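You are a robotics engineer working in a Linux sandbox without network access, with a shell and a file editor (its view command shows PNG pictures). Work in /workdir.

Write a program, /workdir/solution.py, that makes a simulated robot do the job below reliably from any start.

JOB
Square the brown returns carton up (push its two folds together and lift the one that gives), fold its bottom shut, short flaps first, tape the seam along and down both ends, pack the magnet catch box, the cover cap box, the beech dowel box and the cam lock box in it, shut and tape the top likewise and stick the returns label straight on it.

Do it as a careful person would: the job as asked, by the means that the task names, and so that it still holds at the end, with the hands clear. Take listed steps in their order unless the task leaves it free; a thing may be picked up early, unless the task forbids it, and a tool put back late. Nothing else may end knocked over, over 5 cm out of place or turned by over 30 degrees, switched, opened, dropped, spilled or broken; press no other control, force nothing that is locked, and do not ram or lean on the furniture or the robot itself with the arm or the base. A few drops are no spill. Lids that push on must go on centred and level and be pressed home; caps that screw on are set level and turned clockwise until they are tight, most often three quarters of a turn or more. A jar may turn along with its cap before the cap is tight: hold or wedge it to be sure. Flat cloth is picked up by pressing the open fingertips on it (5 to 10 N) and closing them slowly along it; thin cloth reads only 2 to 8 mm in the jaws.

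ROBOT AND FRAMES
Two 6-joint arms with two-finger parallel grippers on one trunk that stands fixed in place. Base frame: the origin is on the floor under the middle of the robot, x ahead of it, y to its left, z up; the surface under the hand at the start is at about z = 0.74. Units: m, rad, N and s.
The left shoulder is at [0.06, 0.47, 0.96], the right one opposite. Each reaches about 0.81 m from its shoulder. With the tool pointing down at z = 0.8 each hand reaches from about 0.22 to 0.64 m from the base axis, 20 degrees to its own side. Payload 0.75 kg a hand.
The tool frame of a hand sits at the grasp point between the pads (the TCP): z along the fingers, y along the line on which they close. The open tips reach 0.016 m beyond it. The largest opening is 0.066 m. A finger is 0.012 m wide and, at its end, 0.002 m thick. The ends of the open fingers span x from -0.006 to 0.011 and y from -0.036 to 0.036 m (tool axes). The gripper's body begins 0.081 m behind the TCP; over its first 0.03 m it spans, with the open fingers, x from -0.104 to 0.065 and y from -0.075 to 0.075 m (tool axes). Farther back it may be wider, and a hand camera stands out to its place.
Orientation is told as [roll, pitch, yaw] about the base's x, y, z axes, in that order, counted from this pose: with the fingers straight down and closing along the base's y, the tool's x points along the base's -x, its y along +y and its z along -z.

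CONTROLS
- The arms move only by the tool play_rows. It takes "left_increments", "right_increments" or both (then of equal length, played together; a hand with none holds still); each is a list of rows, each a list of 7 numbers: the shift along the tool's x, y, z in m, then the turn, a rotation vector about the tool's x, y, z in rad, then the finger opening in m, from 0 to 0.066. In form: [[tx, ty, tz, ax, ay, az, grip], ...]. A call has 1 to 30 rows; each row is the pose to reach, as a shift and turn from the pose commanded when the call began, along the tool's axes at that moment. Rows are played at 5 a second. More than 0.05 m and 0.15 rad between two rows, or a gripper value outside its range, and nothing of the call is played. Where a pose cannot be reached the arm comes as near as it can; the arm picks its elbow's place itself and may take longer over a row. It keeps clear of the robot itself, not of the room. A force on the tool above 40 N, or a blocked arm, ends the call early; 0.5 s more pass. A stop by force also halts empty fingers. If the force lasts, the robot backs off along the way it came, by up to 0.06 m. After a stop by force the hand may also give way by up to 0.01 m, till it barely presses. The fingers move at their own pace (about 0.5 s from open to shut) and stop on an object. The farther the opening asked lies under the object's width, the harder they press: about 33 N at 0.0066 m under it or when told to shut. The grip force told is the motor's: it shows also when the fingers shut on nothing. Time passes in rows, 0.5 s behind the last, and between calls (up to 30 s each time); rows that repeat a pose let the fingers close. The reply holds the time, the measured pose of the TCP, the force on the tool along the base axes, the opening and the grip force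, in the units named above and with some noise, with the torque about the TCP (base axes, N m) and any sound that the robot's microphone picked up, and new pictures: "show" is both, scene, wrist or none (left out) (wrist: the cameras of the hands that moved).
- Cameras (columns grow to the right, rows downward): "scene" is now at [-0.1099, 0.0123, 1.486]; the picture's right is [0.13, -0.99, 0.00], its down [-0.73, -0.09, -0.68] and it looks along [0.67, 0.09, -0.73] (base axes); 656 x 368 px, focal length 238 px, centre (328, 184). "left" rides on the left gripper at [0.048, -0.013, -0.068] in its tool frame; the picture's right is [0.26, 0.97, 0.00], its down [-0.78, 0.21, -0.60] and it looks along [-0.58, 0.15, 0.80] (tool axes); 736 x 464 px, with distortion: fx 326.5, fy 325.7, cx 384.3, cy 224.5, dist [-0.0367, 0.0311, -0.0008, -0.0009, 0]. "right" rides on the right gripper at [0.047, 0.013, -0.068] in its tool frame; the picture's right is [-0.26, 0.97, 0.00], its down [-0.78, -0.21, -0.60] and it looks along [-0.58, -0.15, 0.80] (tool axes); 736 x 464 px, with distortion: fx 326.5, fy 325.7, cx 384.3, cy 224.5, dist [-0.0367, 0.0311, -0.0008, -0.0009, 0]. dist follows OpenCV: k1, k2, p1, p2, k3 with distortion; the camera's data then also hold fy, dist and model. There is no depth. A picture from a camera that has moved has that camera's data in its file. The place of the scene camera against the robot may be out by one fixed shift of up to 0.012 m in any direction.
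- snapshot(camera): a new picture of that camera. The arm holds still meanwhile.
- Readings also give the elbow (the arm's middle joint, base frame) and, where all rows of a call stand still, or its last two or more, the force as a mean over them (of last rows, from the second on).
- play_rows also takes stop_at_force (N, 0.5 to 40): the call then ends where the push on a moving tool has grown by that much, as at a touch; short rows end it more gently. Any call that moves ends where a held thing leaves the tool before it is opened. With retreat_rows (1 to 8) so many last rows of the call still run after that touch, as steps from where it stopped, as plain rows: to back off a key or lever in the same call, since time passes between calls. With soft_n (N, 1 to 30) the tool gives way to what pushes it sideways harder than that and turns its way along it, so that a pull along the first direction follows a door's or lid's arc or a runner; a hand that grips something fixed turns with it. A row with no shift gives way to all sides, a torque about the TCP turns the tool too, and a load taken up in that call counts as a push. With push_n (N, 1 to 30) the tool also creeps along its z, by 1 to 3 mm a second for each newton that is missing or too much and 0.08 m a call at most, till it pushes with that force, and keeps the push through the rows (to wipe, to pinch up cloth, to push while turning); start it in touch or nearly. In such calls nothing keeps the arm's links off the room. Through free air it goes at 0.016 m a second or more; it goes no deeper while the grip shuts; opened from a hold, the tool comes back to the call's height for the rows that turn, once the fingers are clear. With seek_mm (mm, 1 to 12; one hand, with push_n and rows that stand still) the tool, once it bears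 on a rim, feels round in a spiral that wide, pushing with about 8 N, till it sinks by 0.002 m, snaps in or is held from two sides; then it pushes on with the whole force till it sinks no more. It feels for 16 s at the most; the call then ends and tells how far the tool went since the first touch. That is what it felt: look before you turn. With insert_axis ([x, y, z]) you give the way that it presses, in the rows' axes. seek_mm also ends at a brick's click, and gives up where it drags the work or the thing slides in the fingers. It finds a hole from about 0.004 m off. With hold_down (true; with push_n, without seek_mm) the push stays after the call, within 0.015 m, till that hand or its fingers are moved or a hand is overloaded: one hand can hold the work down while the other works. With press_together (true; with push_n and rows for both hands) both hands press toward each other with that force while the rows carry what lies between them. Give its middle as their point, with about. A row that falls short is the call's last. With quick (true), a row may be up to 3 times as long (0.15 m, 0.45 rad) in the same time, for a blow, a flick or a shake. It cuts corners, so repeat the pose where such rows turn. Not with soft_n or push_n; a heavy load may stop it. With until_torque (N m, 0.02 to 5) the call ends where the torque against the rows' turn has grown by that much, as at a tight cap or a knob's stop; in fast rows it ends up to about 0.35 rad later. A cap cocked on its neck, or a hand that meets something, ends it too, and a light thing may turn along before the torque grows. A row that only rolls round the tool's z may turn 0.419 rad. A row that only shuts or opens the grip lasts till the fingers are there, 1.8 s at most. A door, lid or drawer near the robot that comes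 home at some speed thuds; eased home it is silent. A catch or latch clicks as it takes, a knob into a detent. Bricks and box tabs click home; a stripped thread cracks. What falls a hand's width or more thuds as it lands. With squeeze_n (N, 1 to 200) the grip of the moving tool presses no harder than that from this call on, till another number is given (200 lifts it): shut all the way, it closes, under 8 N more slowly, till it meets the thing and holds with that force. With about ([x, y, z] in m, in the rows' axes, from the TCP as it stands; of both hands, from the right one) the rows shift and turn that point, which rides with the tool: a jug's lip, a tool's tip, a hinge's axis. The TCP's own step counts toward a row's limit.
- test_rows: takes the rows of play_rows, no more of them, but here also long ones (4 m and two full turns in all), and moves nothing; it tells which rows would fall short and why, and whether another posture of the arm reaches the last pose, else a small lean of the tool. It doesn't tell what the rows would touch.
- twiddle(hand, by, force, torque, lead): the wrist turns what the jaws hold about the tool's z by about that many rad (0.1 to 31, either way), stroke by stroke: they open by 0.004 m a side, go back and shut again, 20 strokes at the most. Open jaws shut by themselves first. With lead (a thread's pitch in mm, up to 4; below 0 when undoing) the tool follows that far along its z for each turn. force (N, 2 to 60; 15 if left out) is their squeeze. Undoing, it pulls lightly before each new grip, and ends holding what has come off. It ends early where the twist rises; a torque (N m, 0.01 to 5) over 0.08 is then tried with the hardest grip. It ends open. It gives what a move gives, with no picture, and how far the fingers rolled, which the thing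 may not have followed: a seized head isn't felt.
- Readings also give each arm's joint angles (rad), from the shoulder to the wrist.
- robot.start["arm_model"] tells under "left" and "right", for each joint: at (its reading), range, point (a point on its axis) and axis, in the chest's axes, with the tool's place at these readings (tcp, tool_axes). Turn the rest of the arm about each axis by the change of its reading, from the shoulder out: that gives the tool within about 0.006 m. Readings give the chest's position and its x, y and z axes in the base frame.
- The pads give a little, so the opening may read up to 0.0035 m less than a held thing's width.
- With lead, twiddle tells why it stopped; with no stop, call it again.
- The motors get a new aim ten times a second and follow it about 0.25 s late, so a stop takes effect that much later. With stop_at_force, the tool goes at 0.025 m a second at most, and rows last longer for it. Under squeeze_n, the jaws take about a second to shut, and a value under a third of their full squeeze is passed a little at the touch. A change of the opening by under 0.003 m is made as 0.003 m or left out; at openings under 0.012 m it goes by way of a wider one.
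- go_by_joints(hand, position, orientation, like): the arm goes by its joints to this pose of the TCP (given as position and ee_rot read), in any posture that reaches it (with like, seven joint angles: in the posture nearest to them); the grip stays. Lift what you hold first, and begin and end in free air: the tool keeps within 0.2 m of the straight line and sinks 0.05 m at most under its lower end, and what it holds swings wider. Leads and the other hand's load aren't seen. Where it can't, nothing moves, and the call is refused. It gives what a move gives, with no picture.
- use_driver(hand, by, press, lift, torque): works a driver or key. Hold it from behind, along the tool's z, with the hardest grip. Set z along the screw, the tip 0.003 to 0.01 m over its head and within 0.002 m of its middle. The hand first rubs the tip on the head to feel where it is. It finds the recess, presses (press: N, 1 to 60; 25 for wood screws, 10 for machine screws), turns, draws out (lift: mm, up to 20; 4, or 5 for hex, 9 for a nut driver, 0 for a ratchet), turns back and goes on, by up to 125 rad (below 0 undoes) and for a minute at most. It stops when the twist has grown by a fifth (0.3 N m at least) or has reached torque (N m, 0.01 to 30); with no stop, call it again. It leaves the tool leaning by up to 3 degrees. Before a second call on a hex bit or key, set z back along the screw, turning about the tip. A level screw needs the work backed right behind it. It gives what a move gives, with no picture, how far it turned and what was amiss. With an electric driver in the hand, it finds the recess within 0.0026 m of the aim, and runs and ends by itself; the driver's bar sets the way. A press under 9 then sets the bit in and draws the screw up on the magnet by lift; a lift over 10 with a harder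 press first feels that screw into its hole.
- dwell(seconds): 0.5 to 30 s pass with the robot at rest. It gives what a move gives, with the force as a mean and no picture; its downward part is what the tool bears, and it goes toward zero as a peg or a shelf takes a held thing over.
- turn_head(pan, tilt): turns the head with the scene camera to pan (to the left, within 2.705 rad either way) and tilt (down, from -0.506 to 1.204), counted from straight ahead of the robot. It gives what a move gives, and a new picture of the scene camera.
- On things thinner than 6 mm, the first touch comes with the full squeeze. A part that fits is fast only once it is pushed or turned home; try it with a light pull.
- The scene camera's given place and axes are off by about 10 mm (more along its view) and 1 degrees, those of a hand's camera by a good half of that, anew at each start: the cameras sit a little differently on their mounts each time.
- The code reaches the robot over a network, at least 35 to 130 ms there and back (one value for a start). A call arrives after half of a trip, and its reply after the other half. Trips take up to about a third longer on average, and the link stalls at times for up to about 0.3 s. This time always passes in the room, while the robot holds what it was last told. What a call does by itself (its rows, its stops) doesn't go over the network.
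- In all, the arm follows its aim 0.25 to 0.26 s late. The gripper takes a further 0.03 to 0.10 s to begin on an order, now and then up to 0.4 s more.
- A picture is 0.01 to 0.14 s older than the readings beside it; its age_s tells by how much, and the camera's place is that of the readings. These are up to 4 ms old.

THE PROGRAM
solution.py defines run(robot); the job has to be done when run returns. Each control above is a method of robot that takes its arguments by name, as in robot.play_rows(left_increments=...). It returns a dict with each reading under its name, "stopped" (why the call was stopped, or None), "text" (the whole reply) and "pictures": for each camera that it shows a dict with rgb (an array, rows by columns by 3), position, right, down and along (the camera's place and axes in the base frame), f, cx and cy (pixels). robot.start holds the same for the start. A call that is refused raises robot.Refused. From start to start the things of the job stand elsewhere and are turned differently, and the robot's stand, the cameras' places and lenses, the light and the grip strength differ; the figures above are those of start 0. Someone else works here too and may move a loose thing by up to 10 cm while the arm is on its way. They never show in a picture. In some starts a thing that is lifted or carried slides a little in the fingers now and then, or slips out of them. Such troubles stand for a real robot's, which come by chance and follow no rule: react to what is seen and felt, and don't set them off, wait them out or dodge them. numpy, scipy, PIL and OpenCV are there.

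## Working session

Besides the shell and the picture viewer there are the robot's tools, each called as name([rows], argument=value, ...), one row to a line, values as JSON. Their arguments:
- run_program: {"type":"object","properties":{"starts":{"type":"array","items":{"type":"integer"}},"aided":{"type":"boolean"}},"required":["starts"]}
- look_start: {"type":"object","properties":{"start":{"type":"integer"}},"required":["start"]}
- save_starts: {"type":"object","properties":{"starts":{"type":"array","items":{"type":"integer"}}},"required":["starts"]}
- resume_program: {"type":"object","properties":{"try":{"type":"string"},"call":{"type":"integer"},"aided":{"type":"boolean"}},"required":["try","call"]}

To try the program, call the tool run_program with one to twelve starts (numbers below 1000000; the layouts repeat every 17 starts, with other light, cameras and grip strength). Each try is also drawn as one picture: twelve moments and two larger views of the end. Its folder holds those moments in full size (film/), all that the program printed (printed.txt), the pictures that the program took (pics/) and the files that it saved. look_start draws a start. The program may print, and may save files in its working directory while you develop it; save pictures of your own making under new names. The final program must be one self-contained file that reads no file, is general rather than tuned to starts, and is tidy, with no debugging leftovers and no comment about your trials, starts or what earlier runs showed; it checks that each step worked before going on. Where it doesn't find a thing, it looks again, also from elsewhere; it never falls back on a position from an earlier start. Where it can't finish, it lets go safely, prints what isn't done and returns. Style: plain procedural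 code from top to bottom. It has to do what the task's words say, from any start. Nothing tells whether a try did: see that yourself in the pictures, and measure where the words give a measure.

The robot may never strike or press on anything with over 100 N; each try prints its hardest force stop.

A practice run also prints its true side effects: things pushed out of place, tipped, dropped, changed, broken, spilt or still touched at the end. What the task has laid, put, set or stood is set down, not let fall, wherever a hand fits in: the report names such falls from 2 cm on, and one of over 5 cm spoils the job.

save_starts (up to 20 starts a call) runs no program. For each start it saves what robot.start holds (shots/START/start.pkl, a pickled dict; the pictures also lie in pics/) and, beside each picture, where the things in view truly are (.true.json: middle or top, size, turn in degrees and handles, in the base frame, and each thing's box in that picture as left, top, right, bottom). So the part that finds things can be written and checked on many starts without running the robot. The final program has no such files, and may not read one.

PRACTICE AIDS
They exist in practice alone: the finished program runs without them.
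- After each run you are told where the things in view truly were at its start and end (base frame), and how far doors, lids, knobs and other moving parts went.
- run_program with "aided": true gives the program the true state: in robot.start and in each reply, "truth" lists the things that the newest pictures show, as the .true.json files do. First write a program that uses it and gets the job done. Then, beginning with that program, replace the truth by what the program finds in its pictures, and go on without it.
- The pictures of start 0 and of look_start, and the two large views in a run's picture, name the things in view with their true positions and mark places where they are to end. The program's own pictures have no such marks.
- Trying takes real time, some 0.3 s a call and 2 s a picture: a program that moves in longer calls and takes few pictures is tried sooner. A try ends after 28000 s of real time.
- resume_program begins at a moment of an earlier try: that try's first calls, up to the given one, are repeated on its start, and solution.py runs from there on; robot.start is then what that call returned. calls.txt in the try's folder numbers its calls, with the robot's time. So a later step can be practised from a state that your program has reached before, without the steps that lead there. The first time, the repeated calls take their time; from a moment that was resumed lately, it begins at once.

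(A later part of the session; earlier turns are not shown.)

```bash
cd /workdir; cat src/e_fold.py
```

```text
# ---------------------------------------------------------------- the carton

# A stand is a frame on the table under the carton's middle, with x along its length, toward the left hand.
LENGTH, WIDTH, CARD, FLAP = 0.21, 0.15, 0.004, 0.076
LONG_WALL, SHORT_WALL = 0.101, 0.094
END, TOP = LENGTH / 2 + CARD, CARD / 2
UPRIGHT, LYING, UPSIDE_DOWN = 0, 90, 180


def middle_height(roll, skew=0.0):
    """The height of the carton's middle as it rests on the table, rolled about its length from upright."""
    up, across = math.cos(math.radians(roll)), abs(math.sin(math.radians(roll)))
    return across * (WIDTH / 2 * math.cos(math.radians(skew)) + CARD) + abs(up) * (LONG_WALL / 2 + (CARD / 2 if up > 0 else FLAP))


def carton_at(stand, roll, lift=0.0, skew=0.0):
    return stand @ shift(z=middle_height(roll, skew) + lift) @ spin(X, roll)


def carton_blocks(frame, skew, flaps):
    """The walls and flaps about the carton's middle.

    flaps has a row of angles for the top and one for the bottom: the two long flaps, then the two short ones.
    """
    blocks = []
    for wall, side in enumerate((-1, 1, -1, 1)):
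        if wall < 2:
            face, span, height = spin(Z, -skew) @ shift(y=side * WIDTH / 2) @ spin(Z, skew + 90 * side), LENGTH, LONG_WALL
        else:
            face, span, height = shift(side * LENGTH / 2) @ spin(Z, 90 - 90 * side - skew), WIDTH, SHORT_WALL
        blocks.append(block(frame @ face, (0, -span / 2, -height / 2), (CARD, span / 2, height / 2)))
        for end, angle in zip((0, 180), flaps[:, wall]):
            hinge = frame @ face @ spin(X, end) @ shift(CARD / 2, 0, height / 2) @ spin(Y, -angle)
            blocks.append(block(hinge, (-CARD / 2, 0.002 - span / 2, 0), (CARD / 2, span / 2 - 0.002, FLAP)))
    return blocks


def carton_points(roll):
    """Points on the edges of the walls and flaps, in the frame of the stand."""
    blocks = carton_blocks(carton_at(np.eye(4), roll, skew=JOB.skew), JOB.skew, JOB.flaps)
    return block_edges(blocks, 0.012)(blocks)[0]


def note_carton(stand, roll):
    """Notes where the carton stands, with a block for its body and one for what sticks out on either side."""
    JOB.stand, JOB.roll, points = stand, roll % 360, carton_points(roll)
    side = np.sign(points[:, 1]) * (np.abs(points[:, 1]) > WIDTH / 2 + 0.014)
    JOB.blocks["carton"] = [bounds(stand, points[side == each]) for each in set(side)]


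def upper_flaps():
    """The angles of the flaps that are uppermost; writing to them changes what is known of the carton."""
    return JOB.flaps[int(JOB.roll == UPSIDE_DOWN)]


def spot_carton(view, roll, skew):
    """The stand, to a centimetre, near the known one at which the carton's outline best parts card from the rest."""
    vote, best = np.clip(4 * (hue(view) - 0.6), -1, 1), (-math.inf, None)
    moves = corners((-0.14, -0.14, 0), (0.14, 0.14, 0), 29)[::29]
    for turn in range(-48, 49, 8):
        stand = JOB.stand @ spin(Z, turn)
        blocks = carton_blocks(carton_at(stand, roll, skew=skew), skew, JOB.flaps)
        points, ahead = block_edges(blocks, 0.012)(blocks)
        sides = silhouette_sides(view, points, ahead, blocks, [])
        normals = (normals_at(project(view, points), project(view, ahead)) * sides[:, None])[sides != 0]
        pixels = project(view, points[sides != 0] + moves[:, None])
        score = np.nan_to_num(sample(vote, pixels - 3 * normals) - sample(vote, pixels + 3 * normals)).mean(axis=1)
        score -= 0.5 * np.linalg.norm(moves, axis=1) + 0.002 * abs(turn)
        best = max(best, (score.max(), pose(moves[score.argmax()]) @ stand), key=lambda each: each[0])
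    return best[1]


def sight_carton(view, roll, skew, loose):
    """Fits the carton. Gives the share of its outline that fits, and its stand, roll, skew and flaps."""
    def unpack(x):
        return stand @ shift(x[0], x[1]) @ spin(Z, x[2]), roll, skew + x[3], JOB.flaps + x[4:].reshape(2, 4)

    def blocks_at(x):
        moved, _, skewed, flaps = unpack(x)
        return carton_blocks(carton_at(moved, roll, skew=skewed), skewed, flaps)

    stand, play = spot_carton(view, roll, skew), np.full((2, 4), 0.5)
    play[int(roll == UPSIDE_DOWN)] = loose
    edges, hiding = block_edges(blocks_at(np.zeros(12)), 0.006), robot_blocks()
    sizes = np.r_[0.02, 0.02, 10, 2 + 6 * (roll == LYING), play.ravel()]
    x, share = fit_outline(view, warmth(view), lambda x: edges(blocks_at(x)), sizes, (8, 6, 4, 2.5, 2), 10,
                           lambda x: silhouette_sides(view, *edges(blocks_at(x)), blocks_at(x), hiding))
    compare_carton(*unpack(x), share)  #D
    return share, *unpack(x)


def see_carton(loose=1.0, others=()):
    """Finds the carton anew, and its upper flaps within about so many degrees. Gives how far it had moved.

    Where it does not look as expected, the other pairs of roll and skew are tried as well.
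    """
    for _ in range(3):
        view = look()
        found = [sight_carton(view, JOB.roll, JOB.skew, loose)]
        found += [sight_carton(view, *other, loose) for other in others if found[0][0] < 0.85]
        share, stand, roll, skew, flaps = max(found, key=lambda each: each[0] + 0.06 * (each is found[0]))
        moved = np.abs(put(stand, (END * X, -END * X)) - put(JOB.stand, (END * X, -END * X))).max()
        if share > (0.43 if moved < 0.006 and roll == JOB.roll else 0.55):
            JOB.skew, JOB.flaps = skew, flaps
            note_carton(stand, roll)
            return moved
        take(JOB.robot.dwell(seconds=1.0))
    raise Trouble("the carton is not to be seen as it should stand")


def check_carton_stayed():
    if see_carton() > 0.008:
        raise Lost("the carton has been moved")


def both(plans, part, squeeze=0.0, along=X, speed=0.08):
    """Takes both hands through a part of their plans, pressing toward each other."""
    glide(*((arm, plan[part], -squeeze * arm.side * along) for arm, plan in zip(ARMS, plans)), speed=speed)


def together(found, room=1.0):
    """The merit, the plans and the first postures of what was found for each arm."""
    return min(room, *(each[0] for each in found)), [each[1] for each in found], [each[2] for each in found]


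def take_places(planned, grips, what):
    """Brings both hands to the beginnings of their plans."""
    score, plans, starts = planned
    log("   places", what, round(score, 2))  #D
    if score <= 0:
        raise Trouble(f"the arms find no way to {what}")
    for arm, plan, posture, grip in zip(ARMS, plans, starts, grips):
        arm.grip = grip
        swing(arm, plan[0], posture)
    return plans


# ---------------------------------------------------------------- squaring up

FLAT_POINTS = outline(rectangle((-0.127, -0.255), (0.127, 0.105), 0.005), 0.012)[0]
FOLD_GRIPS = (OPEN, 0.045)

# By how much the right fold is lifted, step by step, and how hard the folds are pushed together.
BREAKING = [(0, 10), (0.008, 14), (0.012, 16), (0.015, 18), (0.015, 18), (0.01, 20), (0.01, 22), (0, 24), (0, 26), (0, 28)]

# The opening angle, the tilt, the two hands' leans, the part of the way to the goal, and the squeeze.
SQUARING = [(22, 0, 25, 22, 0, 16), (35, 0.5, 25, 22, 0.05, 11), (60, 1, 30, 22, 0.55, 6), (85, 1, 42, 22, 1, 4),
            (105, 15, 50, 34, 1, 3), (137, 42, 60, 58, 1, 3.5), (105, 12, 50, 32, 1, 1.5), (90, 0, 44, 24, 1, 0)]


def see_flat(near=None):
    """The flat carton's pose as the scene camera sees it, near a pose or anywhere; None where it does not lie flat."""
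    view = look()
    flat = spot_flat_carton(view) if near is None else near
    sight = None if flat is None else sight_flat_carton(view, flat, 8)
    if sight:
        def moved(x):
            return flat @ nudge((x[0], x[1], 0, 0, 0, x[2]))

        def misfit(x):
            return sight[1] @ twist_of(inverse(moved(x) @ sight[0]) @ view.camera)

        x = solve(misfit, vec(0.1, 0.1, 0.5), 15.0, rounds=2)[0]
        log("    flat", fmt(moved(x)[:2, 3], 1, 3), "%.1f" % yaw_of(moved(x)), "misfit %.1f" % np.linalg.norm(misfit(x)), "ERR", fmt((moved(x) - true_flat())[:2, 3], 1000) if true_carton()[0] is not None else "")  #D
        return moved(x) if np.linalg.norm(misfit(x)) < 15 else None


def check_flat_stayed(flat):
    seen = see_flat(flat)
    if seen is None or np.abs(put(seen, FLAT_POINTS) - put(flat, FLAT_POINTS)).max() > 0.006:
        raise Lost("the carton has been moved")


def front_corner(point, heading, lean):
    """The leaning fingers' pose with the leading corners of their tips at a point."""
    return fingers(point, heading, lean) @ shift(x=0.003)


def astride(point, lean):
    """The right hand's pose with its outer fingertip at a point, and the inner one over the carton."""
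    return fingers(point, 90, lean, 90) @ shift(y=FOLD_GRIPS[1] / 2)


def at_fold(arm, flat, gap, height):
    """The arm's fingertips beside the flat carton's fold on its side, at a height over the table."""
    if arm is LEFT:
        return flat @ front_corner((0, LENGTH / 2 + gap, 0.006 + height), -90, 23)
    return flat @ astride((0, -LENGTH / 2 - WIDTH - gap, 0.0025 + height), 22)


def fold_grips(flat, angle, tilt, left_lean, right_lean):
    """Both hands' poses at the folds, with the carton opened to an angle and tilted up on its lower right edge."""
    edge = vec(0, -LENGTH / 2, CARD)
    left = edge + LENGTH * spin(X, tilt)[:3, 1] + 0.0035 * Z
    right = edge - WIDTH * spin(X, tilt - angle)[:3, 1] + 0.0015 * Z
    return flat @ front_corner(left, -90, left_lean), flat @ astride(right, right_lean)


def plan_at_folds(ways):
    """The merit of a way for each hand, for the fingers as well as for the arms."""
    room = min(distance(np.concatenate([put(T, finger_points(grip)) for T in way]), things("carton"))
               for way, grip in zip(ways, FOLD_GRIPS))
    return together([best_plan(arm, [way], obstacles("carton")) for arm, way in zip(ARMS, ways)], room / 0.015)


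def plan_breaking(flat):
    return plan_at_folds([[at_fold(arm, flat, *stop) for stop in ((0.012, 0.08), (0.009, 0.03), (0.006, 0.003))] for arm in ARMS])


def plan_opening(flat, goal):
    return plan_at_folds(list(zip(*(fold_grips(blend(flat, goal, key[4]), *key[:4]) for key in SQUARING))))


def dragging_way(start, goal, stance):
    way = [blend(start, goal, part) @ stance for part in (0, 0.33, 0.67, 1)]
    return [raised(way[0], 0.05), *way, raised(way[-1], 0.06)]


def drag(arms, plans, force):
    """Sets the fingertips flat on a thing, and draws it over the table. Unless the pull is allowed for, they dig in."""
    glide(*((arm, [raised(plan[1], 0.005)]) for arm, plan in zip(arms, plans)), speed=0.05)
    settle(*arms)
    feel(*((arm, -0.0015 * Z) for arm in arms))
    ways = [[raised(T, (arm.goal - plan[1])[2, 3]) for T in plan[1:]] for arm, plan in zip(arms, plans)]
    glide(*((arm, [way[0]] * 2, -force * Z) for arm, way in zip(arms, ways)))
    pulls, aheads = [force] * len(arms), [unit((way[-2] - way[0])[:3, 3] + 1e-6 * X) for way in ways]
    for part in np.linspace(0, 1, 9)[1:]:
        glide(*((arm, [blend(way[0], way[-2], part)], pull * ahead - force * Z)
                for arm, way, pull, ahead in zip(arms, ways, pulls, aheads)), speed=0.04)
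        pulls = [np.clip(pull - 600 * (miss(arm) @ ahead), 0, 2.5 * force) for arm, pull, ahead in zip(arms, pulls, aheads)]
    glide(*((arm, [way[-2], way[-2]], 0 * Z) for arm, way in zip(arms, ways)))
    glide(*((arm, way[-1:]) for arm, way in zip(arms, ways)))
    park(*arms)


def plan_dragging(flat, goal):
    spots = {"left": [(-0.01, 0.06, 0.01), (-0.07, 0.06, 0.01), (-0.09, 0.08, 0.01)],
             "right": [(-0.01, -0.18, 0.015), (-0.06, -0.21, 0.015), (0.03, -0.12, 0.015)]}
    return together([best_plan(arm, [dragging_way(flat, goal, fingers(spot, -heading * arm.side, 4))
                                     for spot in spots[arm.name] for heading in (60, 90, 30)], obstacles("carton"), 0.4)
                     for arm in ARMS])


def drag_flat(flat, goal):
    plans = take_places(plan_dragging(flat, goal), (0.04, 0.04), "draw the flat carton clear")
    check_flat_stayed(flat)
    drag(ARMS, plans, 6)


def between_tips(poses):
    """From the right hand's outer fingertip to the left hand's fingertips."""
    return put(poses[0], TIP * Z) - put(poses[1], (0, -FOLD_GRIPS[1] / 2, TIP))


def break_open(flat):
    """Pushes the flat carton's two folds together and lifts the right one, until it gives. Gives the carton's pose.

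    The left fingertips stand on the table. The right one pushes level with the crease: any lower, the card locks.
    """
    plans, inward = take_places(plan_breaking(flat), FOLD_GRIPS, "get at the carton's folds"), flat[:3, 1]
    check_flat_stayed(flat)
    both(plans, slice(1, None), speed=0.06)
    settle(LEFT, RIGHT)
    feel((LEFT, -0.0015 * Z), (RIGHT, -0.0015 * Z))
    log("   TOUCH", fmt([(arm.goal - at_fold(arm, flat, 0, 0))[2, 3] for arm in ARMS], 1000))  #D
    glide((LEFT, [LEFT.goal] * 2, -5 * Z), (RIGHT, [raised(RIGHT.goal, 0.0015)] * 2))
    feel((RIGHT, 0.003 * inward))
    log("   LOW %.1f" % (1000 * np.linalg.norm(between_tips((LEFT.pose, RIGHT.pose)))), fmt(miss(LEFT), 1000), fmt(miss(RIGHT), 1000))  #D
    move(RIGHT, pose(-0.005 * inward) @ RIGHT.goal, pose(0.0065 * Z - 0.005 * inward) @ RIGHT.goal)
    settle(RIGHT, within=0.0007)
    log("   UP", fmt(miss(RIGHT), 1000))  #D
    feel((RIGHT, 0.002 * inward))
    span, low = np.linalg.norm(between_tips((LEFT.pose, RIGHT.pose))), RIGHT.goal
    log("   SPAN %.1f" % (1000 * span), fmt(miss(LEFT), 1000), fmt(miss(RIGHT), 1000)); peek("c", RIGHT)  #D
    for lift, squeeze in BREAKING:
        along = unit(between_tips((LEFT.pose, RIGHT.pose)))
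        give_way(RIGHT, along)
        lifted = pose(lift * unit(Z - along * along[2])) @ RIGHT.goal
        glide((LEFT, [LEFT.goal] * 3, -6 * Z - squeeze * along),
              (RIGHT, [blend(RIGHT.goal, lifted, part) for part in (0.33, 0.67, 1)], squeeze * along))
        across = between_tips((LEFT.pose, RIGHT.pose))
        shrunk, height = span - np.linalg.norm(across), -across[2]
        log("   B", squeeze, "h %.0f" % (1000 * height), "shrunk %.1f" % (1000 * shrunk), fmt(miss(LEFT), 1000), fmt(miss(RIGHT), 1000), "F", fmt(LEFT.force, 1, 0), fmt(RIGHT.force, 1, 0), "w%.1f" % (1000 * RIGHT.width)); peek("b")  #D
        if shrunk > 0.015 and height < 0.03:
            raise Trouble("the fingers slip off the carton's folds")
        if shrunk > 0.009 and height > 0.04:
            return flat @ shift(y=(LEFT.pose - at_fold(LEFT, flat, 0, 0))[:3, 3] @ inward)
    glide((LEFT, [LEFT.goal], -5 * Z - 8 * inward), (RIGHT, [low], 8 * inward), speed=0.04)
    raise Trouble("the carton does not open")


def open_past_square(flat, goal, keys):
    """Takes the folds through the keys, well past square, so that the carton springs back square."""
    for before, after in zip(keys, keys[1:]):
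        grips = [fold_grips(blend(flat, goal, key[4]), *key[:4]) for key in np.linspace(before, after, 5)[1:]]
        both(list(zip(*grips)), slice(None), after[5], unit(between_tips(grips[-1])), 0.06)
        log("   A", after[0], fmt(miss(LEFT), 1000), fmt(miss(RIGHT), 1000), "F", fmt(LEFT.force, 1, 0), fmt(RIGHT.force, 1, 0), "w%.1f" % (1000 * RIGHT.width)); peek("phi%d" % after[0])  #D
        if after[0] > 130:
            take(JOB.robot.dwell(seconds=5))
    away = [shift(*(0.02 * arm.side * goal[:3, 1] + 0.01 * Z)) @ arm.goal for arm in ARMS]
    both([[T] for T in away], slice(None), speed=0.05)
    glide((LEFT, [shift(y=0.03, z=0.15) @ away[0]]), (RIGHT, [raised(away[1], 0.06)]), speed=0.2)
    JOB.skew = -1.5
    note_carton(goal @ spin(Z, 90), LYING)


# ---------------------------------------------------------------- moving the carton

def clasp(arm, spot, bearing, twirl):
    """The open fingertips flat on the short wall at the arm's end, the hand tilted a little toward a bearing."""
    return (pose(arm.side * END * X + spot) @ spin(X, bearing) @ spin(Z, 90 + 90 * arm.side) @ shift(-0.0007)
            @ fingers((0, 0, 0), 0, 83, twirl))


def cage(arm, diagonal, roll, lean, twirl):
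    """The open fingers astride an upright corner at the arm's end."""
    upright = spin(X, -roll) @ spin(Z, 90 - 90 * arm.side)
    corner = upright @ shift(END, diagonal * (WIDTH / 2 + CARD), 0.025) @ spin(Z, 45 * diagonal)
    return corner @ fingers((0.006 * math.cos(math.radians(lean)) - OPEN / 2, 0, 0), 180, lean, twirl)


def plan_carrying(way, grips, outward, leeway_out):
    """Plans for both hands to come in along the outward line, take the carton through a list of poses, and leave."""
    found = []
    for arm in ARMS:
        out, options = pose(arm.side * leeway_out * outward), []
        for grip in grips(arm):
            options.append([way[0] @ out @ grip, *(carton @ grip for carton in way), way[-1] @ out @ grip,
                            raised(way[-1] @ out @ grip, 0.01)])
        found.append(best_plan(arm, options, obstacles("carton")))
    room = room_for(put(inverse(carton_at(np.eye(4), UPRIGHT)), carton_points(UPRIGHT)), way[2:])
    return together(found, room)


def plan_turn(start, first_roll, goal, last_roll):
    """A turn about the carton's length by a quarter or not at all, held between the hands by its short walls."""
    way = [carton_at(blend(start, goal, part), first_roll + (last_roll - first_roll) * part, 0.015)
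           for part in np.linspace(0, 1, 9)]
    way = [carton_at(start, first_roll), *way, carton_at(goal, last_roll, 0.003)]
    up = sum(spin(X, -roll)[:3, 2] for roll in {first_roll, last_roll})
    spot = up * (0, 0.033, 0.036 if up[2] > 0 else 0.005)
    return plan_carrying(way, lambda arm: [clasp(arm, spot, offset - (first_roll + last_roll) / 2, twirl)
                                           for offset in (45, -45, 30, -30) for twirl in (0, 180)], X, 0.022)


def plan_slide(start, goal, roll):
    """A slide on the table, with the hands astride opposite corners. Flaps that stand up need them to lean well.

    On its side the carton has no upright corners, and is carried instead.
    """
    if roll % 180:
        return plan_turn(start, roll, goal, roll)
    way = [carton_at(blend(start, goal, part), roll) for part in np.linspace(0, 1, 7)]
    leans = (55, 47, 40, 62) + (32, 25) * int(JOB.flaps[int(roll == UPSIDE_DOWN)].min() > 80)
    return max((plan_carrying(way, lambda arm: [cage(arm, diagonal, roll, lean, 0) for lean in leans],
                              spin(X, -roll)[:3, :3] @ unit((1, diagonal, 0)), 0.025) for diagonal in (-1, 1)),
               key=lambda each: each[0])


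def carry(planned, squeeze, what):
    plans = take_places(planned, (OPEN, OPEN), what)
    check_carton_stayed()
    first, last = (unit(plans[0][k][:3, 3] - plans[0][k + step][:3, 3]) for k, step in ((0, 1), (-2, -1)))
    both(plans, slice(1, 2), speed=0.04)
    both([[plan[1]] * 3 for plan in plans], slice(None), squeeze, first)
    both(plans, slice(2, -3), squeeze, last)
    both(plans, slice(-3, -2), squeeze, last, 0.03)
    both([[plan[-3]] * 3 for plan in plans], slice(None))
    both(plans, slice(-2, None), speed=0.06)


def turn_carton(stand, roll):
    before = JOB.roll
    carry(plan_turn(JOB.stand, before, stand, roll), 8, "turn the carton")
    note_carton(stand, roll)
    park(LEFT, RIGHT)
    see_carton(others=[(before, JOB.skew)])
    if JOB.roll == before:
        raise Trouble("the carton has not turned over")


def slide_carton(stand):
    """A firm hold on the corners of the open tube would push it out of square."""
    carry(plan_slide(JOB.stand, stand, JOB.roll), {UPRIGHT: 4, UPSIDE_DOWN: 2}.get(JOB.roll, 8), "slide the carton")
    note_carton(stand, JOB.roll)
    park(LEFT, RIGHT)
    see_carton()


def plan_shove(faces, length, leans, *besides):
    """The merit, plan, posture and arm for open fingertips to push one of some faces, frames with x along the push."""
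    stops = ((-0.026, 0.07), (-0.018, 0), (length - 0.005, 0), (length - 0.016, 0.004), (length - 0.026, 0.07))
    plans = [[face @ fingers((x, 0, z), 0, lean, roll) for x, z in stops] for face in faces for lean in leans for roll in (0, 180)]
    hand = np.r_[finger_points(OPEN), HAND_POINTS]
    plans = [plan for plan in plans if distance(np.r_[put(plan[0], hand), put(plan[1], hand)], things()) > 0.002]
    return max(((*best_plan(arm, plans, obstacles(*besides), 0.5), arm) for arm in ARMS), key=lambda each: each[0])


def shove(planned, check_stayed, what):
    """Pushes a thing over the table with one hand. Close to the table, the fingertips first feel for it."""
    score, plan, posture, arm = planned
    log("   shove", arm.name, what, round(score, 2))  #D
    if score <= 0:
        raise Trouble(f"the arms find no way to push the {what}")
    arm.grip = OPEN
    swing(arm, plan[0], posture)
    check_stayed()
    move(arm, plan[1], speed=0.05)
    settle(arm)
    if put(plan[1], TIP * Z)[2] < TABLE + 0.01:
        feel((arm, -0.0015 * Z))
        move(arm, *[raised(arm.goal, 0.0025)] * 2)
    move(arm, *(raised(T, (arm.goal - plan[1])[2, 3]) for T in plan[2:]), speed=0.04)
    park(arm)


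def shove_carton(goal):
    """Pushes the carton by a wall toward a place, where there is no room to take it between the hands."""
    options = []
    for turn in range(0, 360, 180 if JOB.roll % 180 else 90):
        wall = JOB.stand @ spin(Z, turn) @ shift(-(WIDTH / 2 + CARD if turn % 180 else END))
        length = min(wall[:3, 0] @ (goal - JOB.stand)[:3, 3], 0.06)
        moved = pose(length * wall[:3, 0]) @ JOB.stand
        if length > 0.008 and room_for(carton_points(JOB.roll), [moved]) > 0:
            heights = (0.09, 0.11) if JOB.roll == UPSIDE_DOWN else (0.035, 0.06, 0.085)
            options.append((plan_shove([raised(wall, z) for z in heights], length, (45, 55, 35), "carton"), length, moved))
    if not options:
        raise Trouble("the carton cannot be pushed nearer to its place")
    planned, _, moved = max(options, key=lambda each: min(each[0][0], 0.3) * each[1])
    shove(planned, check_carton_stayed, "carton")
    note_carton(moved, JOB.roll)
    see_carton()
```

```bash
cd /workdir; cat src/a_core.py
```

```text
"""Squares up, packs, tapes and labels the returns carton with two arms.

Poses are 4 x 4 matrices in the base frame; lengths are in metres and angles in degrees, joint angles in radians.
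"""
import math
from contextlib import suppress
from types import SimpleNamespace

import cv2
import numpy as np
from scipy.ndimage import map_coordinates
from scipy.optimize import linear_sum_assignment
from scipy.spatial.transform import Rotation

X, Y, Z = np.eye(3)
TABLE = 0.74


class Trouble(Exception):
    """A step could not be done."""


class Lost(Trouble):
    """A thing is not where it was last seen, or has left the fingers."""


# ---------------------------------------------------------------- geometry

def vec(*values):
    return np.array(values, float)


def unit(v):
    return np.asarray(v, float) / np.linalg.norm(v)


def pose(position, axes=np.eye(3)):
    T = np.eye(4)
    T[:3, :3], T[:3, 3] = axes, position
    return T


def shift(x=0.0, y=0.0, z=0.0):
    return pose((x, y, z))


def spin(axis, degrees):
    return pose((0, 0, 0), cv2.Rodrigues(unit(axis) * math.radians(degrees))[0])


def nudge(twist):
    """The pose of a shift and a rotation vector, given as six numbers."""
    return pose(twist[:3], cv2.Rodrigues(np.array(twist[3:6], float))[0])


def twist_of(T):
    return np.r_[T[:3, 3], Rotation.from_matrix(T[:3, :3]).as_rotvec()]


def inverse(T):
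    return pose(-T[:3, :3].T @ T[:3, 3], T[:3, :3].T)


def put(T, points):
    return np.asarray(points, float) @ T[:3, :3].T + T[:3, 3]


def blend(A, B, part):
    return A @ nudge(twist_of(inverse(A) @ B) * part)


def on_table(x, y, yaw):
    return shift(x, y, TABLE) @ spin(Z, yaw)


def yaw_of(T):
    return math.degrees(math.atan2(T[1, 0], T[0, 0]))


def wrap(degrees, period=360.0):
    return (degrees + period / 2) % period - period / 2


def solve(misfit, sizes, tolerance, rounds=1, guess=0.0):
    """The unknowns, of about these sizes, that make the misfits least, and the weights of that finding.

    Misfits well over the tolerance count little.
    """
    x = np.zeros(len(sizes)) + np.divide(guess, sizes)
    for _ in range(rounds):
        here = misfit(x * sizes)
        slope = np.column_stack([(misfit((x + step) * sizes) - here) / 1e-3 for step in 1e-3 * np.eye(len(x))])
        change = np.zeros(len(x))
        for ease in (4, 2, 1, 1, 1, 1):
            trust = 1 / (1 + ((here + slope @ change) / (ease * tolerance)) ** 2)
            weights = slope.T @ (slope * trust[:, None]) + np.eye(len(x))
            change = -np.linalg.solve(weights, slope.T @ (trust * here) + x)
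        x += change
    return x * sizes, weights / np.outer(sizes, sizes)


# ---------------------------------------------------------------- the arms

UPPER_ARM = vec(0.0595, 0.0, 0.3)
FOREARM, HAND, TIP = 0.3, 0.2, 0.016
OPEN = 0.066
JOINT_LOW = vec(-3.054, -1.815, 0.035, -3.054, -1.832, -3.054)
JOINT_HIGH = vec(3.054, 1.221, 3.106, 3.054, 2.199, 3.054)
STIFFNESS = vec(155.0, 115.0, 220.0, 85.0, 85.0, 11.5)
DOWN = spin(Y, 180)
NO_LOAD = (0.0, np.zeros(3))

# Under a greater torque than this the shoulder does not rise from rest.
MOST_BURDEN = 10.9


def new_arm(name, side):
    return SimpleNamespace(name=name, side=side, shoulder=vec(0.06, 0.47 * side, 0.96), error=np.zeros(15),
                           grip=OPEN, push=np.zeros(3), load=NO_LOAD, drag=np.zeros(6), trim=np.zeros(6),
                           holds=None, held=np.zeros((0, 3)), point=np.zeros(3))


LEFT, RIGHT = new_arm("left", 1), new_arm("right", -1)
ARMS = (LEFT, RIGHT)
JOB = SimpleNamespace(robot=None, blocks={}, heard="", gun=None, label=None, label_laid=False,
                      boxes={}, packed=[], board_moved=np.zeros(3), dead_ends=[])


def chain(arm, q):
    """A point on each joint's axis, the axes, and the tool's pose as the motors would read it at joint angles q."""
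    R, p = np.eye(3), arm.shoulder
    points, axes = [], []
    for joint, link in enumerate((0 * Z, UPPER_ARM, FOREARM * Z, 0 * Z, 0 * Z, HAND * Z)):
        axis = Y if joint in (1, 2, 4) else -arm.side * Z
        points.append(p)
        axes.append(R @ axis)
        R = R @ cv2.Rodrigues(axis * q[joint])[0]
        p = p + R @ link
    return np.array(points), np.array(axes), pose(p, R)


def tool_at(arm, q, error=None):
    """Where the tool truly is at readings q. The error holds six joint offsets, a shoulder shift and a camera twist."""
    error = arm.error if error is None else error
    return pose(error[6:9]) @ chain(arm, q + error[:6])[2]


def postures(arm, T):
    """The readings, for both ways of bending the wrist, at which the tool truly has pose T."""
    wrist = T[:3, 3] - HAND * T[:3, 2] - arm.shoulder - arm.error[6:9]
    upper, crook = np.linalg.norm(UPPER_ARM), math.atan2(UPPER_ARM[0], UPPER_ARM[2])
    cosine = (wrist @ wrist - upper ** 2 - FOREARM ** 2) / (2 * upper * FOREARM)
    if abs(cosine) > 1:
        return []
    waist, bend = math.atan2(wrist[1], wrist[0]), math.acos(cosine)
    lean = (math.atan2(math.hypot(wrist[0], wrist[1]), wrist[2])
            - math.atan2(FOREARM * math.sin(bend), upper + FOREARM * math.cos(bend)))
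    M = (cv2.Rodrigues(Z * waist)[0] @ cv2.Rodrigues(Y * (lean + bend))[0]).T @ T[:3, :3]
    found = []
    for way in (1, -1):
        roll, twirl = math.atan2(way * M[1, 2], way * M[0, 2]), math.atan2(way * M[2, 1], -way * M[2, 0])
        pitch = way * math.acos(np.clip(M[2, 2], -1, 1))
        found.append(vec(-arm.side * waist, lean - crook, bend + crook, -arm.side * roll, pitch, -arm.side * twirl)
                     - arm.error[:6])
    return found


def leeway(q):
    """How far the joints are from their limits and the elbow from being stretched."""
    return min(np.min(q - JOINT_LOW), np.min(JOINT_HIGH - q), np.min(q[..., 2]) - 0.35)


def wrist_reach(q):
    """How far the wrist is ahead of the waist's axis."""
    return UPPER_ARM[0] * math.cos(q[1]) + UPPER_ARM[2] * math.sin(q[1]) + FOREARM * math.sin(q[1] + q[2])


def posture_near(arm, T, near):
    found = postures(arm, T)
    return min(found, key=lambda q: np.abs(q - near).sum()) if found else None


def best_posture(arm, poses):
    """The leeway and the first posture of the best way to pass through the poses without flipping the wrist."""
    best = (-math.inf, None)
    for first in postures(arm, poses[0]):
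        q, room = first, leeway(first)
        for T in poses[1:]:
            following = posture_near(arm, T, q)
            if following is None or np.abs(following - q).max() > 2.0:
                room = -math.inf
                break
            q, room = following, min(room, leeway(following))
        if min(room, 0.3) > min(best[0], 0.3):
            best = (room, first)
    return best


def burden(arm, q, load=NO_LOAD):
    """The torque on the shoulder from the weight of the arm and of a load, which is a mass and its place in the hand."""
    (shoulder, _, elbow, wrist, *_), axes, T = chain(arm, q)
    masses = ((0.8, 0.2 * shoulder + 0.8 * elbow), (0.8, 0.4 * elbow + 0.6 * wrist), (0.75, wrist + 0.07 * T[:3, 2]),
              (0.1, put(T, (-0.08, 0, -0.125))), (load[0], put(T, load[1])))
    return 9.8 * np.cross(axes[1], Z) @ sum(mass * (point - shoulder) for mass, point in masses)


def lag(arm, q):
    """By how much the command has to lead readings q against gravity, joint friction and the wanted push."""
    (points, axes, T), weight = chain(arm, q), burden(arm, q)

    def torque(force, point):
        return np.sum(axes * np.cross(point - points, force), axis=1)

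    sag = vec(0, -0.0035 - 0.00275 * weight, -0.0055, 0, 0, 0)
    effort = torque(arm.push, put(T, arm.point)) + torque(9.8 * arm.load[0] * Z, put(T, arm.load[1]))
    friction = vec(0.003, 0.0075 + 0.0017 * abs(weight + effort[1]), 0.0085, 0.004, 0.0045, 0.004)
    return sag + 0.9 * friction * arm.drag + effort / STIFFNESS + arm.trim


def take(reply):
    """Notes the readings of a reply."""
    for arm in ARMS:
        arm.q = np.delete(np.array(reply[arm.name + "_joint angles"], float), 2)
        arm.pose = tool_at(arm, arm.q)
        arm.force = np.array(reply[arm.name + "_force"], float)
        arm.torque = np.array(reply[arm.name + "_torque"], float)  #D
        arm.width = reply[arm.name + "_gripper_width"]
    return reply


def relax(arm):
    """Takes the tool's pose for its goal."""
    arm.trim, arm.drag, arm.push = np.zeros(6), np.zeros(6), np.zeros(3)
    arm.aim, arm.goal = arm.q, arm.pose


def rest_where_it_is(arm):
    """After a stop the robot commands the pose that the arm has."""
    relax(arm)
    arm.sent = chain(arm, arm.q + lag(arm, arm.q))[2]


def commands_for(arm, poses, push):
    """The commanded poses that bring the tool through the poses, while its push changes evenly to the given one."""
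    commands, first_push = [], arm.push
    for count, T in enumerate(poses, 1):
        q = posture_near(arm, T, arm.aim)
        if q is None or leeway(q) < 0 or np.abs(q - arm.aim).max() > 1.0:
            raise Trouble(f"the {arm.name} arm cannot reach {T[:3, 3].round(3)}")
        arm.drag = np.clip(arm.drag + (q - arm.aim) / 0.0015, -1, 1)
        arm.trim = arm.trim * np.exp(-np.abs(q - arm.aim).max() / 0.3)
        arm.push = first_push + (push - first_push) * count / len(poses)
        arm.aim, arm.goal = q, T
        commands.append(chain(arm, q + lag(arm, q))[2])
    return commands


def send(arms, tracks, **options):
    """Plays one list of commanded poses for each arm, with rows put in where a step is too long."""
    rows, last = [], [arm.sent for arm in arms]
    for row in zip(*tracks):
        steps = [twist_of(inverse(A) @ B) for A, B in zip(last, row)]
        parts = max(int(max(np.linalg.norm(s[:3]) / 0.048, np.linalg.norm(s[3:]) / 0.145)) + 1 for s in steps)
        rows += [[blend(A, B, k / parts) for A, B in zip(last, row)] for k in range(1, parts + 1)]
        last = row
    for first in range(0, len(rows), 30):
        batch = rows[first:first + 30]
        increments = {arm.name + "_increments": [[*map(float, twist_of(inverse(arm.sent) @ row[k])), float(arm.grip)]
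                                                 for row in batch] for k, arm in enumerate(arms)}
        try:
            reply = take(JOB.robot.play_rows(**increments, **options))
        except JOB.robot.Refused as why:
            raise Trouble(f"a move is refused: {why}") from why
        for arm, T in zip(arms, batch[-1]):
            arm.sent = T
        JOB.heard += reply["text"].partition("heard:")[2].partition("\n")[0]
        trace(arms, reply)  #D
        if reply["stopped"] or "out of reach" in reply["text"]:
            for arm in arms:
                rest_where_it_is(arm)
            raise (Lost if "left the tool" in reply["text"] else Trouble)(reply["stopped"] or "a pose is out of reach")


def glide(*legs, speed=0.12, **options):
    """Moves the arms together. Each leg is (arm, poses) or (arm, poses, push), with equally many poses."""
    arms = [leg[0] for leg in legs]
    tracks, last = [[] for _ in legs], [arm.goal for arm in arms]
    for row in zip(*(leg[1] for leg in legs)):
        steps = [twist_of(inverse(A) @ B) for A, B in zip(last, row)]
        length = max(max(np.linalg.norm(s[:3]), 0.2 * np.linalg.norm(s[3:])) for s in steps)
        parts = max(1, math.ceil(length / (0.2 * speed) - 0.01))
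        for track, A, B in zip(tracks, last, row):
            track += [blend(A, B, k / parts) for k in range(1, parts + 1)]
        last = row
    pushes = [leg[2] if len(leg) > 2 else leg[0].push for leg in legs]
    send(arms, [commands_for(*each) for each in zip(arms, tracks, pushes)], **options)


def move(arm, *poses, speed=0.12, push=None, **options):
    glide((arm, poses, arm.push if push is None else push), speed=speed, **options)


def set_grip(arm, opening, **options):
    arm.grip = opening
    send([arm], [[arm.sent]], **options)


def miss(arm):
    """From the tool's goal to where it is."""
    return arm.pose[:3, 3] - arm.goal[:3, 3]


def settle(*arms, within=0.002):
    """Trims the commands of arms in free air until their tools are at their goals."""
    for _ in range(3):
        off = [arm for arm in arms if np.linalg.norm(miss(arm)) > within or np.abs(arm.aim - arm.q).max() > 0.012]
        if not off:
            return
        for arm in off:
            wanting = arm.aim - arm.q
            arm.drag = np.where(np.abs(wanting) > 0.0012, np.sign(wanting), arm.drag)
            arm.trim = arm.trim + np.where(np.abs(wanting) > 0.0012, 0.6 * wanting, 0)
        glide(*((arm, [arm.goal]) for arm in off))


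def give_way(arm, way):
    """Moves the tool's goal, along a way, to where the tool is."""
    arm.goal = pose(unit(way) * (miss(arm) @ unit(way))) @ arm.goal


def feel(*legs):
    """Moves each arm, given with a step, on by such steps until something holds it back. That is then its goal.

    Friction alone may keep an arm two steps behind, but does not make the force grow.
    """
    free, least = legs, {arm.name: math.inf for arm, _ in legs}
    for _ in range(16):
        glide(*((arm, [pose(step) @ arm.goal]) for arm, step in free))
        still_free = []
        for arm, step in free:
            behind, force = -miss(arm) @ step / (step @ step), -arm.force @ unit(step)
            least[arm.name] = min(least[arm.name], force)
            if behind < 1.2 or (behind < 3.2 and force < least[arm.name] + 4.5):
                still_free.append((arm, step))
        free = still_free
        if not free:
            for arm, step in legs:
                give_way(arm, step)
            return
    raise Trouble("the fingers feel nothing where they should")


def joint_path(stops, step):
    """Postures by way of the stops. The two roll joints stand still while the wrist is nearly straight."""
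    way = [stops[0]]
    for start, goal in zip(stops, stops[1:]):
        bent = 0.3 * (np.abs(goal - start)[3:].max() > 0.01)
        first, last = (np.r_[q[:4], math.copysign(max(abs(q[4]), bent), q[4]), q[5]] for q in (start, goal))
        way.append(first)
        if first[4] * last[4] < 0:
            crossing = [first + (last - first) * (first[4] - bend) / (first[4] - last[4])
                        for bend in np.sign(first[4]) * vec(0.3, -0.3)]
            way += [np.where(np.isin(range(6), (3, 5)), np.mean(crossing, axis=0), q) for q in crossing]
        way += [last, goal]
    return np.concatenate([np.linspace(A, B, 2 + int(np.abs(B - A).max() / step))[1:] for A, B in zip(way, way[1:])])


def follow(arm, stops):
    """Goes by way of postures, which may flip the wrist. Waits at each so as not to cut the corner, and ends slowly.

    A heavy thing is carried gently, most of all while the fingers point down and it can pivot between them.
    """
    arm.trim, arm.push, commands = np.zeros(6), np.zeros(3), []
    for stop in stops:
        commands += commands[-1:]
        path = joint_path([arm.aim, stop], 0.015)
        tools, last = [chain(arm, q)[2] for q in path], chain(arm, arm.aim)[2]
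        for k, q in enumerate(path):
            following = min(k + 1, len(path) - 1)
            step = twist_of(inverse(last) @ tools[following])
            pace = max(np.linalg.norm(step[:3]) / 0.045, np.linalg.norm(step[3:]) / 0.135, np.abs(path[following] - arm.aim).max() / 0.18)
            gentle = 1 - arm.load[0] * (2 + 1.5 * abs(tools[k][2, 2]))
            if following == k or pace > min(gentle, 0.35 + 2 * np.abs(stops[-1] - q).max()):
                arm.drag = np.clip(arm.drag + (q - arm.aim) / 0.0015, -1, 1)
                arm.aim, last = q, tools[k]
                commands.append(chain(arm, q + lag(arm, q))[2])
    arm.goal = tool_at(arm, arm.aim)
    send([arm], [commands])
    if np.abs(arm.q - arm.aim).max() > 0.25:
        log("    WRONG BRANCH", arm.q.round(2), arm.aim.round(2))  #D
        go_by_joints(arm, arm.aim)
    log("    ARRIVE %.1f" % (1000 * np.linalg.norm(miss(arm)))) if np.linalg.norm(miss(arm)) > 0.008 else None  #D
    if np.linalg.norm(miss(arm)) > 0.02:
        raise Trouble(f"something holds the {arm.name} arm back")


def go_by_joints(arm, q):
    """Lets the robot find its own way to a posture, after which the commanded pose is known exactly."""
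    command = chain(arm, q + lag(arm, q))[2]
    angles = Rotation.from_matrix(command[:3, :3] @ DOWN[:3, :3].T).as_euler("xyz")
    try:
        reply = take(JOB.robot.go_by_joints(hand=arm.name, position=command[:3, 3].tolist(), orientation=angles.tolist(),
                                            like=np.insert(q, 2, 0.0).tolist()))
    except JOB.robot.Refused:
        reply = {"stopped": "refused"}
    arm.aim, arm.goal, arm.sent = q, tool_at(arm, q), command
    if reply["stopped"]:
        rest_where_it_is(arm)
        raise Trouble(f"the {arm.name} arm did not get to {command[:3, 3].round(3)}")


def fingers(tips, heading, lean, roll=0.0):
    """The pose with the fingertips at a place, leaning from straight down toward a heading.

    With no roll the fingers are side by side and the small camera is under them.
    """
    return pose(tips) @ spin(Z, heading) @ spin(Y, -lean) @ DOWN @ spin(Z, roll) @ shift(z=-TIP)
```

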